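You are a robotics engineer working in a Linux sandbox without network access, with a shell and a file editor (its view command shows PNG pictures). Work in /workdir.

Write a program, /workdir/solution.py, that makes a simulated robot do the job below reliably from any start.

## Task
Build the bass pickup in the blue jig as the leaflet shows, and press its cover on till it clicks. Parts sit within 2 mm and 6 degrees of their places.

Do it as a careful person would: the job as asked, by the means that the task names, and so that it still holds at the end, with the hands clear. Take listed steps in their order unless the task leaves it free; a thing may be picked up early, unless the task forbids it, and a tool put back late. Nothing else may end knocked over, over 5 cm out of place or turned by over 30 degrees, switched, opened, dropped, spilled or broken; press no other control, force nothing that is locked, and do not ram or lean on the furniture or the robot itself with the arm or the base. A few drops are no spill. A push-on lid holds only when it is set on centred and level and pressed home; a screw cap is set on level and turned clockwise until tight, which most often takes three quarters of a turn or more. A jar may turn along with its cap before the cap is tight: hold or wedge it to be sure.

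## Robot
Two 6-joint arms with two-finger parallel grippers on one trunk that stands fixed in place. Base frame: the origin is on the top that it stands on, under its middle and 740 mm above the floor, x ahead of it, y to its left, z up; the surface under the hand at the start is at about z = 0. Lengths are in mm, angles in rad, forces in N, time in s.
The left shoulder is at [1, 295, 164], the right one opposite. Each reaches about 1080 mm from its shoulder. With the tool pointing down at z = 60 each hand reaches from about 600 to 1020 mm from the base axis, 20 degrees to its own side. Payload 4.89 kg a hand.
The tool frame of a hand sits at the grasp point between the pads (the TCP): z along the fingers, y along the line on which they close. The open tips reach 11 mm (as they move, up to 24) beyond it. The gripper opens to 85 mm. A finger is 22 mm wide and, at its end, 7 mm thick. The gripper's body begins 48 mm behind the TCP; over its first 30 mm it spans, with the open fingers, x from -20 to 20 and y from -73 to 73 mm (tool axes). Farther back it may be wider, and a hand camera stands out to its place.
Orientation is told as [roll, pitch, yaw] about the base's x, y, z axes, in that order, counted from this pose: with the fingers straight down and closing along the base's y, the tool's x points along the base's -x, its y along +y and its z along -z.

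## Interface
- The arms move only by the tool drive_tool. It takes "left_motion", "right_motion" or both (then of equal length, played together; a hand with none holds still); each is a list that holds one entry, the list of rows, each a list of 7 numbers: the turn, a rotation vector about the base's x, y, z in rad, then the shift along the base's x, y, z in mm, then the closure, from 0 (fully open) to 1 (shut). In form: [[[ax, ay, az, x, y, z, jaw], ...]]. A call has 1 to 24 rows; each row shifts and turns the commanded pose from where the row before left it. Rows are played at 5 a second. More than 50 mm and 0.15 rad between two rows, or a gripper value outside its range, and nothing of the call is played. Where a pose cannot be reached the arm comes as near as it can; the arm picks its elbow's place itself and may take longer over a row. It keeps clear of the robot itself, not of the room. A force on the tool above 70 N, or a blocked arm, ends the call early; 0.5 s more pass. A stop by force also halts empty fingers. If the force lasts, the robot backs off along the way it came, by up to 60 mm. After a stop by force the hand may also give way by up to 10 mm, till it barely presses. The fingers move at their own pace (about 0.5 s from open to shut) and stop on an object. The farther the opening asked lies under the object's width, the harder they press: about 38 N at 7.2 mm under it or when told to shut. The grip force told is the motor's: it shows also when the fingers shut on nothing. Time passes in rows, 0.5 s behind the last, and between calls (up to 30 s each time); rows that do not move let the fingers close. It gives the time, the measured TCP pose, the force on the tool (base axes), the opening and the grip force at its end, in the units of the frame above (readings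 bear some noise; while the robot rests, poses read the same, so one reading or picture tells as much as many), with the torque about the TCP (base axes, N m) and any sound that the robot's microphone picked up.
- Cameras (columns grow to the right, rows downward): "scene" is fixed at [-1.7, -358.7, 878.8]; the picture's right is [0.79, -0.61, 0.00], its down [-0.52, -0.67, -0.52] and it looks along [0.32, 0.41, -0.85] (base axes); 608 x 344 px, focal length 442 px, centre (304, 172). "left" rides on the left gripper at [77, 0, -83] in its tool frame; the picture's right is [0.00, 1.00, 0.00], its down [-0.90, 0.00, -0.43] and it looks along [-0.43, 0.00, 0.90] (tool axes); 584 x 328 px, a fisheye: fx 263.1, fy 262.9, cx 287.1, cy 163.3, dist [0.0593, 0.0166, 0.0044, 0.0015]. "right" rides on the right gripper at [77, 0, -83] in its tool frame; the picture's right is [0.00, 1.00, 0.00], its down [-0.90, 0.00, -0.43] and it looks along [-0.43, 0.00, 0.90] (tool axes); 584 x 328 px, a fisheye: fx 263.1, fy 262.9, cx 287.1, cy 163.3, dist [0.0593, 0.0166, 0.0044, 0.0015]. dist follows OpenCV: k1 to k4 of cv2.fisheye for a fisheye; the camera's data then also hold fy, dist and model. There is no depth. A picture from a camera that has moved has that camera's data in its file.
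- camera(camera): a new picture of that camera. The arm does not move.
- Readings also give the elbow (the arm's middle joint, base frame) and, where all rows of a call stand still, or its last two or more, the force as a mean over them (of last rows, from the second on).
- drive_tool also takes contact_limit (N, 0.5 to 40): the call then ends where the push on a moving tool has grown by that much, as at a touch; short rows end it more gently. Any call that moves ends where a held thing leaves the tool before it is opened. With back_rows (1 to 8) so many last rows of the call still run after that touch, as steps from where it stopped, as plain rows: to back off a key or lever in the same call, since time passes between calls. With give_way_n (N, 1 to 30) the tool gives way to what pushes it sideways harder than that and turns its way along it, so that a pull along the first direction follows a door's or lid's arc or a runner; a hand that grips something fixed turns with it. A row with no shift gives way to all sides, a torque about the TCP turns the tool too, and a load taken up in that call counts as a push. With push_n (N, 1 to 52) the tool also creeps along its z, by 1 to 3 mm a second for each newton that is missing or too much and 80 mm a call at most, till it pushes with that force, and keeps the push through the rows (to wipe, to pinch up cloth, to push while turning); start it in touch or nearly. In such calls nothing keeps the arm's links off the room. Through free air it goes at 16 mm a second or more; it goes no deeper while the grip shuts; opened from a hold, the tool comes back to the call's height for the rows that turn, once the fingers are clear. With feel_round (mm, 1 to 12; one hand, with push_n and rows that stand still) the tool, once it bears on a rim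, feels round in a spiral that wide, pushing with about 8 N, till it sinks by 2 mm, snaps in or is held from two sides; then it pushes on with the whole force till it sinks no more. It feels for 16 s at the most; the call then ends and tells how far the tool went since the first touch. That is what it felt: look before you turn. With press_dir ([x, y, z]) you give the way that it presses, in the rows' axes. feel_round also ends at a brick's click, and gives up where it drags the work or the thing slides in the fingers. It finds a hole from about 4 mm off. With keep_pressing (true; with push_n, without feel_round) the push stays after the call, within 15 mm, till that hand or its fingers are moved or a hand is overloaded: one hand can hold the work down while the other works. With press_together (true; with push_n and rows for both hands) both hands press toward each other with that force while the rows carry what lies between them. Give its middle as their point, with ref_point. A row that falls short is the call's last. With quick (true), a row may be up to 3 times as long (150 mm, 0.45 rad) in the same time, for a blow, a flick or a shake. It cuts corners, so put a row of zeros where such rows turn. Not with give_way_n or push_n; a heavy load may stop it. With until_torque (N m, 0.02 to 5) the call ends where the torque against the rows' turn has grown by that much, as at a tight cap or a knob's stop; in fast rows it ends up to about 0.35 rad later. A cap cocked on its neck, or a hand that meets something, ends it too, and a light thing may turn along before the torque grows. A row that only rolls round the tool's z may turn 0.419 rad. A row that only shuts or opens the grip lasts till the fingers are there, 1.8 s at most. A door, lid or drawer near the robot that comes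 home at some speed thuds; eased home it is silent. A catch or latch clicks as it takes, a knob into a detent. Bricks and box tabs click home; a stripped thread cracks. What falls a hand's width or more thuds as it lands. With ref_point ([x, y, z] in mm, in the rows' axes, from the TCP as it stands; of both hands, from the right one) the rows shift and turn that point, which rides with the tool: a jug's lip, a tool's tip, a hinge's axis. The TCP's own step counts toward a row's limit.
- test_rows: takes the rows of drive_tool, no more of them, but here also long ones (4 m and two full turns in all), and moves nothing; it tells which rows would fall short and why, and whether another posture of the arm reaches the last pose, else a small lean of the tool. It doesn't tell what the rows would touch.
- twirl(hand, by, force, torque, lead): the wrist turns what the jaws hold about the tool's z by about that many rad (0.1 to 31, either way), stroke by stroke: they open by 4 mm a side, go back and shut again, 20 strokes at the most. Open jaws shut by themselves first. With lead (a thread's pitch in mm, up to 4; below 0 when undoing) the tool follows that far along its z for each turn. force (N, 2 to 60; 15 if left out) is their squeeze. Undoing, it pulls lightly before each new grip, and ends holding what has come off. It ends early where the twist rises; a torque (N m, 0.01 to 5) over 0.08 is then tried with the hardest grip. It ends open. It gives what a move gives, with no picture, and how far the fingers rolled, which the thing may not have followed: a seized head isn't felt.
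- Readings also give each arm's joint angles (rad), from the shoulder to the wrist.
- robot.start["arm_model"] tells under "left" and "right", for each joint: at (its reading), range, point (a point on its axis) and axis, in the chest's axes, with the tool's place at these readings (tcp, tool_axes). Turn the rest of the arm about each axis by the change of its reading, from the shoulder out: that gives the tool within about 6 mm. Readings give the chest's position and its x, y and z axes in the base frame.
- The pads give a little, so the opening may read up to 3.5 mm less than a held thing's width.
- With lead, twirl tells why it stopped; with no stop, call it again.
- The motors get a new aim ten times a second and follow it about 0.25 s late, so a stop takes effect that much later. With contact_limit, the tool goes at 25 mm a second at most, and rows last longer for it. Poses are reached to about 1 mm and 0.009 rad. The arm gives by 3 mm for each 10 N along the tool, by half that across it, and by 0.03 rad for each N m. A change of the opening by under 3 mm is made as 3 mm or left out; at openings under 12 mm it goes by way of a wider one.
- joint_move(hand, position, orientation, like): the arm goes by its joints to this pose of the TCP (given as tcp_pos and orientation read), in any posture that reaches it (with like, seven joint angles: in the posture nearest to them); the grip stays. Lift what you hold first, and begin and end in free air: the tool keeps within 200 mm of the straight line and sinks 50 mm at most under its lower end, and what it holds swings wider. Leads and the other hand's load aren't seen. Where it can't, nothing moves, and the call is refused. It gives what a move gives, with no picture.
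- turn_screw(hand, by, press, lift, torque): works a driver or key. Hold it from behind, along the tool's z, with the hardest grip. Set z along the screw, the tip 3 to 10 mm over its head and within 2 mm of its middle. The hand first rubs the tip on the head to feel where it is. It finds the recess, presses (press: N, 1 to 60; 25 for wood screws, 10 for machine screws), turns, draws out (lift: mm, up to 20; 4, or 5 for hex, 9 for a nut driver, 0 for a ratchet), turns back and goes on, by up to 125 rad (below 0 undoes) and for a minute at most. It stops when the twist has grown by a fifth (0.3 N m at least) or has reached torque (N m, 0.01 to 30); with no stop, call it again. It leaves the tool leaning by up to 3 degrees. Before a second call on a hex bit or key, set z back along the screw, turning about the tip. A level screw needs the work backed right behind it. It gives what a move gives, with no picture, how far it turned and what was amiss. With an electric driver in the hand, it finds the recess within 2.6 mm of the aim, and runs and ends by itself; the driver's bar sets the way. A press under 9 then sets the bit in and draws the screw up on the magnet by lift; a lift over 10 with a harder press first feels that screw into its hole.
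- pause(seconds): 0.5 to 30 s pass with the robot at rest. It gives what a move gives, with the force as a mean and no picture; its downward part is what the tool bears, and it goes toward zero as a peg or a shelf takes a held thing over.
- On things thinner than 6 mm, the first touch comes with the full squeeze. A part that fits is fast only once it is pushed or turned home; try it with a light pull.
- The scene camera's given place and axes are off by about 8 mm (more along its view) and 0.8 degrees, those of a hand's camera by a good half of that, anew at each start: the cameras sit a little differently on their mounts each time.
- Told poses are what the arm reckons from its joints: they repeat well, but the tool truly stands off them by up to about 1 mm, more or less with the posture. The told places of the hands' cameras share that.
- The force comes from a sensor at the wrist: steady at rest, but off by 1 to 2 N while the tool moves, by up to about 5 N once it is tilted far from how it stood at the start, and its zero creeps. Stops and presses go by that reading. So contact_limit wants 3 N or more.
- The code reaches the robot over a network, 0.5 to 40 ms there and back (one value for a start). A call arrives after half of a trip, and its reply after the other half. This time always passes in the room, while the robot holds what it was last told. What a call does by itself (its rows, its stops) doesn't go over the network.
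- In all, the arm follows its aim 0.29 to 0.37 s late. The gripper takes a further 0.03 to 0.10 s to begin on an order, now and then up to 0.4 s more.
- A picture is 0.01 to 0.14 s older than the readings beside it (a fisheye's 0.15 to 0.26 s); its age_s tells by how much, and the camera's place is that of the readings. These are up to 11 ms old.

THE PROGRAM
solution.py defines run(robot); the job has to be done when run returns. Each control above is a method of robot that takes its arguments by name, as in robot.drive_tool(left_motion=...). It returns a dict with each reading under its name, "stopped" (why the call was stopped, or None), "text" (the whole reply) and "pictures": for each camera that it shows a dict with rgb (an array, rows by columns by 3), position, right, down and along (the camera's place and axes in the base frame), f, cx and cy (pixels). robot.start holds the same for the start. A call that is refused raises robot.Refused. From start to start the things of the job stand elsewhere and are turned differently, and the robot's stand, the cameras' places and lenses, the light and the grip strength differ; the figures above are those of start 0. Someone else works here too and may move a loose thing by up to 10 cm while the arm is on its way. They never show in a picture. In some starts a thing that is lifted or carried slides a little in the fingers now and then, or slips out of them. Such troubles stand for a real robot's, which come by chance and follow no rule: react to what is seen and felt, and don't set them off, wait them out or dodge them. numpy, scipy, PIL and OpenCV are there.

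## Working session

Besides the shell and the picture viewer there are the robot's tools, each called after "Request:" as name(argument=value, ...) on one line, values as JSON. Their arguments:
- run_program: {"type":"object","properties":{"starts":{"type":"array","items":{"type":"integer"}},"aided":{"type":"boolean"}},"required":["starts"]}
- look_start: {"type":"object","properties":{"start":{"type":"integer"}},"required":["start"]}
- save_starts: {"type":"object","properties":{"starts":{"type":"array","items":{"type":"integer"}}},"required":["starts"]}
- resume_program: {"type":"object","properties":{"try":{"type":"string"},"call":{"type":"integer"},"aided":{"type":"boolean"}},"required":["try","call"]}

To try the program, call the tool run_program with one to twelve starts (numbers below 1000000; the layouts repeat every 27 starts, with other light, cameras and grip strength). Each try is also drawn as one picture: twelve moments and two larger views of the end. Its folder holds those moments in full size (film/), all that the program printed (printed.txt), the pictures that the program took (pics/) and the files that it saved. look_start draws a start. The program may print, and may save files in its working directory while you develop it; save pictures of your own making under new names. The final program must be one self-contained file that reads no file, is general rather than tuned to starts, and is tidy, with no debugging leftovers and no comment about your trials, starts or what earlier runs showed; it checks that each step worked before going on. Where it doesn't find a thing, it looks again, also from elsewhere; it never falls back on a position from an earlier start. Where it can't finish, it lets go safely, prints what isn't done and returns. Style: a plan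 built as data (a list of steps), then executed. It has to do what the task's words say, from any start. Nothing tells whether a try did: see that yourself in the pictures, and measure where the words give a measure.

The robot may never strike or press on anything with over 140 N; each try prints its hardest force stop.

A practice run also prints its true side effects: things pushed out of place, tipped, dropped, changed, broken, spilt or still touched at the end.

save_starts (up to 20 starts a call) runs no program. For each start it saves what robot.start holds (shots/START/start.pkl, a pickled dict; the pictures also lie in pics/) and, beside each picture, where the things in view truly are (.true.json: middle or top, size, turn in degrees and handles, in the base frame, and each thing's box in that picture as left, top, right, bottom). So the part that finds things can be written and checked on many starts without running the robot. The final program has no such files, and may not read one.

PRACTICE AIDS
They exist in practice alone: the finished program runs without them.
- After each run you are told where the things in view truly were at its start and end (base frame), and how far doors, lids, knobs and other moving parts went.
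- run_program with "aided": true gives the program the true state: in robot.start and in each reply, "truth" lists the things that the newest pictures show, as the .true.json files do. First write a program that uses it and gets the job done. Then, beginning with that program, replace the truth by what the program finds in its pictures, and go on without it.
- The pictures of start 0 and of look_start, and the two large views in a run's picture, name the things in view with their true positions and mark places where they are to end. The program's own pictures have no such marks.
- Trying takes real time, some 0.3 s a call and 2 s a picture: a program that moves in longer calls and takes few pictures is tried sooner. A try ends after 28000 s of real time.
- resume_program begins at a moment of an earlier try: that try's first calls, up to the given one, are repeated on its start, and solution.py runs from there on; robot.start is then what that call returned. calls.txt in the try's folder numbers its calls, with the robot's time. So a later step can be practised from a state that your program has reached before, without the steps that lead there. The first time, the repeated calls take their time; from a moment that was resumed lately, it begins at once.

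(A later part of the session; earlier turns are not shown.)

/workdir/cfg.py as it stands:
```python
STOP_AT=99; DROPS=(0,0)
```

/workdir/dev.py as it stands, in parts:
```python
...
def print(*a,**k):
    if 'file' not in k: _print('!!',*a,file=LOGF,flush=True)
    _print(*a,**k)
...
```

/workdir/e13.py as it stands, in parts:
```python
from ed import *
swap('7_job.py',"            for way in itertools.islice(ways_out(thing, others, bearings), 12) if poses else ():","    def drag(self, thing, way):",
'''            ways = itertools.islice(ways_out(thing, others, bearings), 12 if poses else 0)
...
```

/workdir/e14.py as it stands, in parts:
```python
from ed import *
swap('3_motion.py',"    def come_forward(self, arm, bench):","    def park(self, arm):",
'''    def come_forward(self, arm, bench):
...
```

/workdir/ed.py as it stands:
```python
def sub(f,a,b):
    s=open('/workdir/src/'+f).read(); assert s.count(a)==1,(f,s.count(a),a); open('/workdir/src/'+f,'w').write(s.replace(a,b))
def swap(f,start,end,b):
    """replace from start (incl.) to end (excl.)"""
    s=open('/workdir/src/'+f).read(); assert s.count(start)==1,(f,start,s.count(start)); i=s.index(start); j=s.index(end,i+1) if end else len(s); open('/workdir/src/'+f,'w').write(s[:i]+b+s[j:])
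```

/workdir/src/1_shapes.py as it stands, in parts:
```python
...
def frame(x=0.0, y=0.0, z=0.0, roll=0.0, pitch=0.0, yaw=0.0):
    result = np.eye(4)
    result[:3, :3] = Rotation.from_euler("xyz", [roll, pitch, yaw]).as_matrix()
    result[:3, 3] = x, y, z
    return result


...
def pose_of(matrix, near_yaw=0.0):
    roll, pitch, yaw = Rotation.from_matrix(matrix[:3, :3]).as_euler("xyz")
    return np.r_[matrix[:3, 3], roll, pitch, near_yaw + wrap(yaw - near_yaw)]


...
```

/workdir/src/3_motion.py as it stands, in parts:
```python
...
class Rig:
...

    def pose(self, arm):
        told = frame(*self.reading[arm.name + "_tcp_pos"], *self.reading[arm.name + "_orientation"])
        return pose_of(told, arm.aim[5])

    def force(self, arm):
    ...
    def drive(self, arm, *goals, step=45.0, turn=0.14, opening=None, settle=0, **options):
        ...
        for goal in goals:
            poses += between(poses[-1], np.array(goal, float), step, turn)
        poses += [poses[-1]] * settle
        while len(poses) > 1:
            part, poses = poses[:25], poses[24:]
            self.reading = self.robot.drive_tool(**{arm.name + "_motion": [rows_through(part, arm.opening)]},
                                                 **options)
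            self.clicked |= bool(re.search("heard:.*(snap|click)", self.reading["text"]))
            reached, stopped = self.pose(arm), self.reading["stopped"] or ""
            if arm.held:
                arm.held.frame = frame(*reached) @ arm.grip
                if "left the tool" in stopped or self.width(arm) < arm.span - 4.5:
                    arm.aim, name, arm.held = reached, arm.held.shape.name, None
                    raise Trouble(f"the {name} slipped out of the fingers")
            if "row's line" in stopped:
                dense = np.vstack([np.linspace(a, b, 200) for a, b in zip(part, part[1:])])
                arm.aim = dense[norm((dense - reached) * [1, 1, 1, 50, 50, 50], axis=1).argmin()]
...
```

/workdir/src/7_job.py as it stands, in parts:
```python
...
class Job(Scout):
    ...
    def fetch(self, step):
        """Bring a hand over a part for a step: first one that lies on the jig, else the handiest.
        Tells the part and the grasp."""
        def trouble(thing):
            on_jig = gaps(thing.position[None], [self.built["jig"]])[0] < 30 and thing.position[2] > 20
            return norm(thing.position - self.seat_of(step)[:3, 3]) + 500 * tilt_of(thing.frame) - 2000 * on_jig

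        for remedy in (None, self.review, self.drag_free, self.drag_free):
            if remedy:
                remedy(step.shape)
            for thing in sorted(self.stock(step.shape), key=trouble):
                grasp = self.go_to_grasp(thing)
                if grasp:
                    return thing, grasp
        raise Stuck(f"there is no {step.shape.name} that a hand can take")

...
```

```bash
cd /workdir && grep -v 'test:' runs/022_start116/log.txt | sed -n '/^== 0 /,/^== 1 /p' | cut -c1-190; echo; grep -v 'test:' runs/022_start121/log.txt | sed -n '/^== 16/,/^== 17/p' | grep -v '^   #' | cut -c1-190; ls runs/022_start116 | head -12
```

```text
== 0 baseplate after call 100 t=146.7 cpu=42
   #102 r n10 d [ 15.45 285.07  -0.15]  -> [458.5  89.5  75.8] [  42  -12 2028] F [0.2 0.2 0.1] w 69.9  
 grasp right at [459.32  89.3   14.67   0.08  -0.14  90.11] cost 2.0 [459.34  89.26  30.68   0.08  -0.14  90.11] 58.0 70.0 True
 confirm #103 baseplate True [460.01  90.44  14.74   0.1   -0.15  90.1 ] 0.92
   #104 r n2 d [  0.94   1.08 -19.97]  -> [459.1  90.6  56.5] [  30   -7 1890] F [ 0.2 -0.2  0.6] w 69.9  
   #105 r n5 d [  0.26  -0.03 -18.22] co=5 -> [459.6  89.9  37.7] [  26   -2 1791] F [ 0.1 -0.4  0.7] w 69.9  
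   #106 r n6 d [ 0.12  0.16 -6.98] co=4.0 -> [459.5  90.   30.9] [  19   -3 1725] F [-0.4  0.1  0.7] w 69.9  
   #107 r n1 d [0. 0. 0.]  -> [459.7  90.1  31.3] [  17   -4 1725] F [ 0.  -0.2  3.2] w 58.8  
   #108 r n3 d [0. 0. 8.]  -> [459.6  89.8  38.2] [  17   -4 1725] F [ 0.2  0.2 -1.6] w 58.8  
   #109 r n3 d [ 0.  0. 32.]  -> [459.1  89.9  70.9] [  17   -5 1725] F [-0.1 -0.4 -1.4] w 58.8  
   #111 r n8 d [ -76.76 -170.57    0.36]  -> [383.2 -80.6  71.5] [  11    5 1913] F [ 0.7  0.3 -1.4] w 58.8  
   #113 r n4 d [ 9.  9. 18.]  -> [391.8 -70.9  89. ] [  11    5 1913] F [ 0.1  0.1 -1.3] w 58.8  
 slide? [0.06 0.36] [ -1.36   0.27 -16.63   0.03  -0.09  -0.15] taken [ -1.36   0.27 -16.63   0.03  -0.09  -0.15]
 sight #114 grip [ -1.36   0.27 -16.63   0.03  -0.09  -0.15] ag 0.33 jig [ 301.62 -104.2     0.11    0.01    0.01  106.41] 0.7 off seat [  5.22 -95.56  43.73   0.6    0.18   3.08]
   #115 r n7 d [-90.42 -31.45 -25.89]  -> [ 301.1 -102.6   63.5] [   1    4 1889] F [ 0.7  0.6 -2.1] w 58.8  
   #116 r n4 d [ 0.   0.  -6.1] co=6 -> [ 301.  -102.5   57.1] [   3    4 1889] F [ 0.3  0.1 -1. ] w 58.8  
   #118 r n4 d [ 9.  9. 18.]  -> [310.5 -93.7  75.7] [   3    4 1889] F [-0.3 -0.2 -1.3] w 58.8  
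 slide? [0.38 0.41] [ -1.47   0.5  -16.4    0.07  -0.04  -0.36] taken [ -1.36   0.27 -16.63   0.03  -0.09  -0.15]
 sight #119 grip [ -1.31   0.31 -16.61   0.04  -0.14  -0.23] ag 0.37 jig [ 301.57 -104.09   -0.      0.      0.    106.66] 0.75 off seat [  6.01 -11.25  30.88   0.23   0.02   1.26]
   #120 r n18 d [ -8.92  -9.   -20.29] co=10 -> [ 301.4 -102.6   55.3] [   4    2 1880] F [ 0.3  0.2 -1.1] w 58.8  
   #121 r n5 d [ 0.02 -0.03 -1.59] co=4.0 -> [ 301.4 -102.9   53.9] [   4    2 1880] F [ 0.7 -0.1 -1. ] w 58.8  
   #122 r n13 d [ 0.02  0.06 -4.62] co=5 -> [ 301.5 -103.    50.5] [   0    0 1869] F [ 0.1 -0.4  2.9] w 58.8  
   #123 r n6 d [ 0.  0. -5.] co=5 -> [ 301.5 -103.1   50.3] [   4    2 1871] F [ 0.  -0.8  0.8] w 58.8 STOP 
   #124 r n6 d [ 0.  0. -5.] co=8 -> [ 301.4 -103.    50.2] [   2    2 1871] F [0.3 0.1 0.8] w 58.8 STOP 
   #125 r n6 d [ 0.  0. -5.] co=11 -> [ 301.1 -102.9   49.4] [   4    2 1873] F [ 0.3  0.4 -1.7] w 58.5 STOP 
 insert True (0, 0) err [-0.08  0.41  4.39] [ 0.26 -0.03  0.42] lowest 0.0
   #126 r n2 d [0. 0. 0.]  -> [ 301.1 -102.9   49.5] [   4    2 1873] F [-0.2 -0.3 -0.4] w 66.3  
   #127 r n3 d [ 0.    0.03 12.  ]  -> [ 300.9 -102.9   62.5] [   4    2 1873] F [-0.2 -0.2 -0.7] w 66.3  
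   #128 r n1 d [ 0.  0. 18.]  -> [ 300.7 -102.9   80. ] [   4    2 1873] F [ 0.  -0.3 -0.1] w 66.3  
   #129 r n3 d [ 0.51 -1.26  0.  ]  -> [ 301.8 -103.7   79.9] [   4    2 1864] F [ 0.   0.2 -0.3] w 0.0  
   #130 r n5 d [ -0.07  -0.12 -15.16] co=5 -> [ 301.7 -103.7   65.1] [   4    2 1864] F [0.  0.2 0.9] w 0.0  
   #131 r n11 d [  0.     0.   -14.15] co=10 -> [ 301.5 -104.    53.9] [   4    2 1864] F [-1.7 -1.4  9.3] w 0.0  
   #132 r n3 d [ 0.  0. 26.]  -> [ 301.4 -103.9   77.1] [   2    0 1864] F [-0.5 -0.4  0. ] w 0.0  
 tamp True [-0.7]
   #133 r n3 d [ 0.  0. 20.]  -> [ 301.3 -103.9   96.7] [   0    0 1864] F [-0.2  0.1 -0.5] w 85.3  
 seat #134 True [-0.15 -0.15  0.    0.   -0.    0.04] 0.98
== 1 far spacer after call 134 t=192.7 cpu=43

== 16 near pole piece 5 after call 511 t=693.8 cpu=72
 inspect True [473.77 -39.47  17.5    0.     0.     0.  ]
 search pole piece [ 364.59 -120.15   -0.  ] missing 0 [array([473.77, -39.47,  17.5 ,   0.  ,   0.  ,   0.  ])]
 review pole piece missing 0 poles missing 0
 grasp right at [473.77 -39.47  17.5    0.     0.     0.  ] cost 0.9 [473.77 -39.47  46.4    0.     0.    90.  ] 9.5 20.5 True
 confirm #542 pole piece True [473.59 -39.47  17.5    0.     0.     0.  ] 0.36
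!! near pole piece 5: the pole piece slipped out of the fingers
 inspect True [437.94  22.47   4.75  90.   106.72]
 search pole piece [397.94  -0.53  71.8 ] missing 0 [array([437.94,  22.47,   4.75,  90.  , 106.72])]
 grasp right at [437.94  22.47   4.75  90.   106.72] cost 27.4 [437.94  22.47  27.65   0.     0.   106.72] 9.5 20.5 False
 confirm #570 pole piece True [438.12  22.47   4.75  90.   108.72] 0.11
 set_down [239.56  55.32  57.7    0.02  -0.08  90.09]
 inspect True [236.9   55.74   4.75  90.    90.  ]
 grasp right at [236.9   55.74   4.75  90.    90.  ] cost 16.2 [236.9   77.89  21.63  -0.    63.03  90.  ] 9.5 20.5 False
 confirm #597 pole piece True [237.25  55.56   4.75  90.    92.01] 0.35
 set_down [264.66  62.15  61.8   -0.   -26.91  90.01]
 grasp right at [264.58  85.34   9.5    0.     0.    90.01] cost 0.9 [264.58  85.34  38.4    0.     0.    90.  ] 9.5 20.5 True
 confirm #613 pole piece True [264.26  85.17   9.5    0.     0.     0.  ] 0.59
 gauge shift [ 0.05 -0.02 -0.01  0.   -0.45  0.  ]
 sight #622 grip [ -0.38   0.1  -29.21   0.    -0.45   0.  ] ag 0.55 jig [360.49  84.8   -0.1    0.01   0.02 -90.22] 0.59 off seat [  11.11  -28.76   40.76   -0.02   -0.41 -179.81]
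 sight #625 grip [ -0.38   0.1  -29.21   0.    -0.45   0.  ] ag 0.25 jig [360.5   85.06  -0.45   0.01   0.02 -90.06] 0.67 off seat [  0.49   0.07  19.77   0.29   0.03 179.58]
 insert True (0, 0) err [ 0.19 -0.08  0.37] [-0.4   0.09  0.04] lowest 0.0
 seat #635 True [-0.  0.  0.  0.  0.  0.] [0.42 0.5 ]
== 17 cover after call 635 t=868.8 cpu=91
calls.txt
film
film.png
log.txt
o103_confirm.jpg
o114_sight.jpg
o119_sight.jpg
o134_seat.jpg
o137_confirm.jpg
o146_sight.jpg
o149_sight.jpg
o162_seat.jpg
```

```bash
cd /workdir && grep -v 'test:' runs/022_start116/log.txt | sed -n '1,/^== 0 /p' | grep '^   #' | cut -c1-260 | tail -32
```

```text
   #11 r n13 d [ 15.4  -60.38 -28.03]  -> [ 340.8 -161.9   99.6] [   0  501 -901] F [-0.4 -0.2 -0.3] w 85.3  
   #14 r n12 d [-62.42  17.36   4.12]  -> [ 279.1 -145.3  103.2] [    4   101 -1901] F [0.2 0.1 0.3] w 85.3  
   #17 r n24 d [-34.19  38.77   1.82]  -> [ 245.3 -107.3  105.6] [  -7  291 1206] F [ 1.  -0.2  0.9] w 85.3  
   #18 r n15 d [-18.52  21.     0.99]  -> [227.1 -85.8 106.6] [   0  398 2896] F [1.5 0.9 0.3] w 85.3  
   #21 r n17 d [114.81  43.73  -7.57]  -> [342.5 -42.7  99.5] [ -5 499 901] F [0.2 0.3 2. ] w 85.3  
   #24 r n12 d [-62.5  -17.41   4.43]  -> [280.1 -59.6 103.6] [  -4  100 1897] F [0.7 0.4 0.3] w 85.3  
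   #27 r n17 d [ 57.39 144.24   5.18]  -> [337.7  84.5 108.1] [ -5 251  -2] F [-0.3 -0.6  0.8] w 85.3  
   #30 r n5 d [95.65 10.14 39.96]  -> [433.3  94.3 147.6] [2 4 0] F [-0.3 -0.7 -0.1] w 85.3  
   #33 r n14 d [-42.72 -31.11  -2.76]  -> [389.8  63.8 145.4] [    0    99 -1569] F [ 0.2 -0.8  0.9] w 85.3  
   #36 r n10 d [   0.07 -360.12  -27.04]  -> [ 389.7 -296.8  117.8] [    0   253 -1573] F [-0.3  0.4 -0.5] w 85.3  
   #40 r n8 d [-110.      6.64   -9.87]  -> [ 280.4 -290.1  109.2] [   0  242 -784] F [ 0.1 -0.5  0.4] w 85.3  
   #43 r n8 d [-23.63 -20.05  -0.28]  -> [ 256.7 -310.   109. ] [  2 251  -2] F [-0.3  0.2  0.2] w 85.3  
   #46 r n5 d [ -32.07 -130.01    2.07]  -> [ 224.7 -439.6  110.4] [ -2 499   0] F [-1.5 -0.5  0.6] w 85.3  
   #49 r n4 d [51.94  9.88 -2.25]  -> [ 277.  -430.1  108.5] [  0 251   0] F [-1.3  0.   0.5] w 85.3  
   #52 r n14 d [-46.57  96.49   9.93]  -> [ 229.4 -333.8  118.1] [  -5  250 1572] F [0.4 0.  1.1] w 85.3  
   #55 r n6 d [160.19  20.1   20.04]  -> [ 389.7 -313.4  138.1] [   2  249 1572] F [0.3 0.5 0.5] w 85.3  
   #58 r n15 d [  6.44 -86.51   7.03]  -> [ 396.6 -400.7  144.4] [  2 100   5] F [-0.3  0.3  0.8] w 85.3  
   #61 r n5 d [48.51 90.23 -6.48]  -> [ 445.2 -310.2  138.1] [ 0 -3  0] F [0.1 0.  0.4] w 85.3  
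   #64 r n6 d [ -98.15 -152.07  -62.3 ]  -> [ 346.9 -461.8   75.6] [  0 -99  -3] F [0.7 0.1 0.3] w 85.3  
   #67 r n14 d [-35.75  35.69   0.14]  -> [ 310.9 -426.5   75.2] [  -2 -100 1571] F [-0.1  0.1  0. ] w 85.3  
   #70 r n14 d [ 64.61 202.76  -4.49]  -> [ 375.6 -223.8   70.9] [   0 -101    2] F [ 0.2 -0.4 -0.2] w 85.3  
   #73 r n14 d [-35.68  35.81   0.13]  -> [ 339.9 -188.    71.2] [   0  -99 1567] F [-0.1 -0.2  0. ] w 85.3  
   #76 r n14 d [ 29.4  -37.38   1.99]  -> [ 369.7 -224.6   73.2] [   5 -100    5] F [0.3 0.2 0. ] w 85.3  
   #79 r n14 d [-35.78  35.54   0.03]  -> [ 334.2 -188.9   72.8] [  -4  -99 1569] F [ 0.3 -0.5  0.2] w 85.3  
   #82 r n24 d [ -0.21 -71.62   0.14]  -> [ 333.9 -260.9   73. ] [    3   -98 -1576] F [ 0.   0.5 -0.1] w 85.3  
   #83 r n1 d [0. 0. 0.]  -> [ 333.9 -260.9   73. ] [    4  -100 -1574] F [0.  0.7 0.1] w 85.3  
   #86 r n24 d [-25.26  25.25   0.06]  -> [ 307.3 -234.6   73.8] [  -4  -98 1759] F [ 0.1 -0.1 -0.4] w 85.3  
   #87 r n12 d [-10.52  10.52   0.03]  -> [ 296.5 -223.1   73.2] [  -2  -98 3141] F [0.2 0.2 0.3] w 85.3  
   #90 r n11 d [80.61 -4.73  2.55]  -> [ 377.7 -227.6   76.4] [   0 -103 1890] F [-0.2 -0.3  0. ] w 85.3  
   #93 r n10 d [-35.51  35.2   -0.18]  -> [ 342.6 -192.4   75.8] [   0  -98 2888] F [ 0.5 -0.4 -0.2] w 85.3  
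   #96 r n17 d [162.58 -28.25   0.25]  -> [ 504.1 -220.5   76.1] [   0 -100  921] F [-0.7 -0.1 -0.3] w 85.3  
   #99 r n20 d [-60.55  24.99  -0.01]  -> [ 443.3 -195.3   75.3] [  -4 -100 3000] F [-0.8 -0.1  0.2] w 85.3  
```

```bash
cd /workdir && cat > e15.py <<'EOF'
from ed import *
sub('3_motion.py','''    def pose(self, arm):
        told = frame(*self.reading[arm.name + "_tcp_pos"], *self.reading[arm.name + "_orientation"])
        return pose_of(told, arm.aim[5])
''','''    def pose(self, arm, near=None):
        """The pose that an arm last told, its yaw wound like that of its aim or of another pose near by."""
        told = frame(*self.reading[arm.name + "_tcp_pos"], *self.reading[arm.name + "_orientation"])
        return pose_of(told, (arm.aim if near is None else near)[5])
''')
sub('3_motion.py','reached, stopped = self.pose(arm), self.reading["stopped"] or ""','reached, stopped = self.pose(arm, part[len(part) // 2]), self.reading["stopped"] or ""')
sub('7_job.py',"(None, self.review, self.drag_free, self.drag_free)","(None, self.review, *[self.drag_free] * 3)")
EOF
python e15.py; grep -c . /dev/null; for f in runs/01[6-9]*/log.txt runs/022*/log.txt; do python - $f <<'EOF'
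import sys,re,numpy as np
prev=None;out=[]
for l in open(sys.argv[1]):
    m=re.match(r'   #(\d+) r n(\d+) d.*-> \[.*?\] \[(.*?)\] F',l)
    if m:
        y=int(m[3].split()[2])
        if prev is not None and int(m[2])==24:
            d=abs((y-prev+3141.6)%6283.2-3141.6)
            if 2900<d<3100: out.append((int(m[1]),round(d)))
        prev=y
if out: print(sys.argv[1],out)
EOF
done; echo "STOP_AT=99; DROPS=(2,1)" > cfg.py && python build.py dev.py cfg.py && python t51.py 017_start101 2>&1 | tail -2
```

```text
0
runs/016_start56/log.txt [(63, 3021), (177, 3030)]
runs/016_start58/log.txt [(266, 3035), (628, 3047)]
runs/016_start64/log.txt [(194, 3030)]
runs/016_start65/log.txt [(66, 3014)]
runs/016_start68/log.txt [(509, 3089)]
runs/016_start72/log.txt [(63, 3020)]
runs/016_start74/log.txt [(305, 3031)]
runs/018_start105/log.txt [(285, 3018)]
runs/019_start113/log.txt [(94, 3055), (593, 3043), (745, 3044), (802, 3035)]
runs/019_start114/log.txt [(126, 2954)]
runs/022_start116/log.txt [(86, 2950)]
runs/022_start119/log.txt [(64, 3016)]
runs/022_start121/log.txt [(265, 3016), (519, 3030)]
runs/022_start123/log.txt [(538, 2936)]
runs/022_start124/log.txt [(63, 3016)]
runs/022_start125/log.txt [(63, 3020)]
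runs/022_start134/log.txt [(64, 3021), (68, 3010)]
2256 lines
    right [ 467.84 -119.67    7.97   -0.01    0.39   89.88] hand [-0.   -0.   30.55 -0.    0.   -0.  ] 56.6 63.1 3.4 True
cover 330 0.3
```

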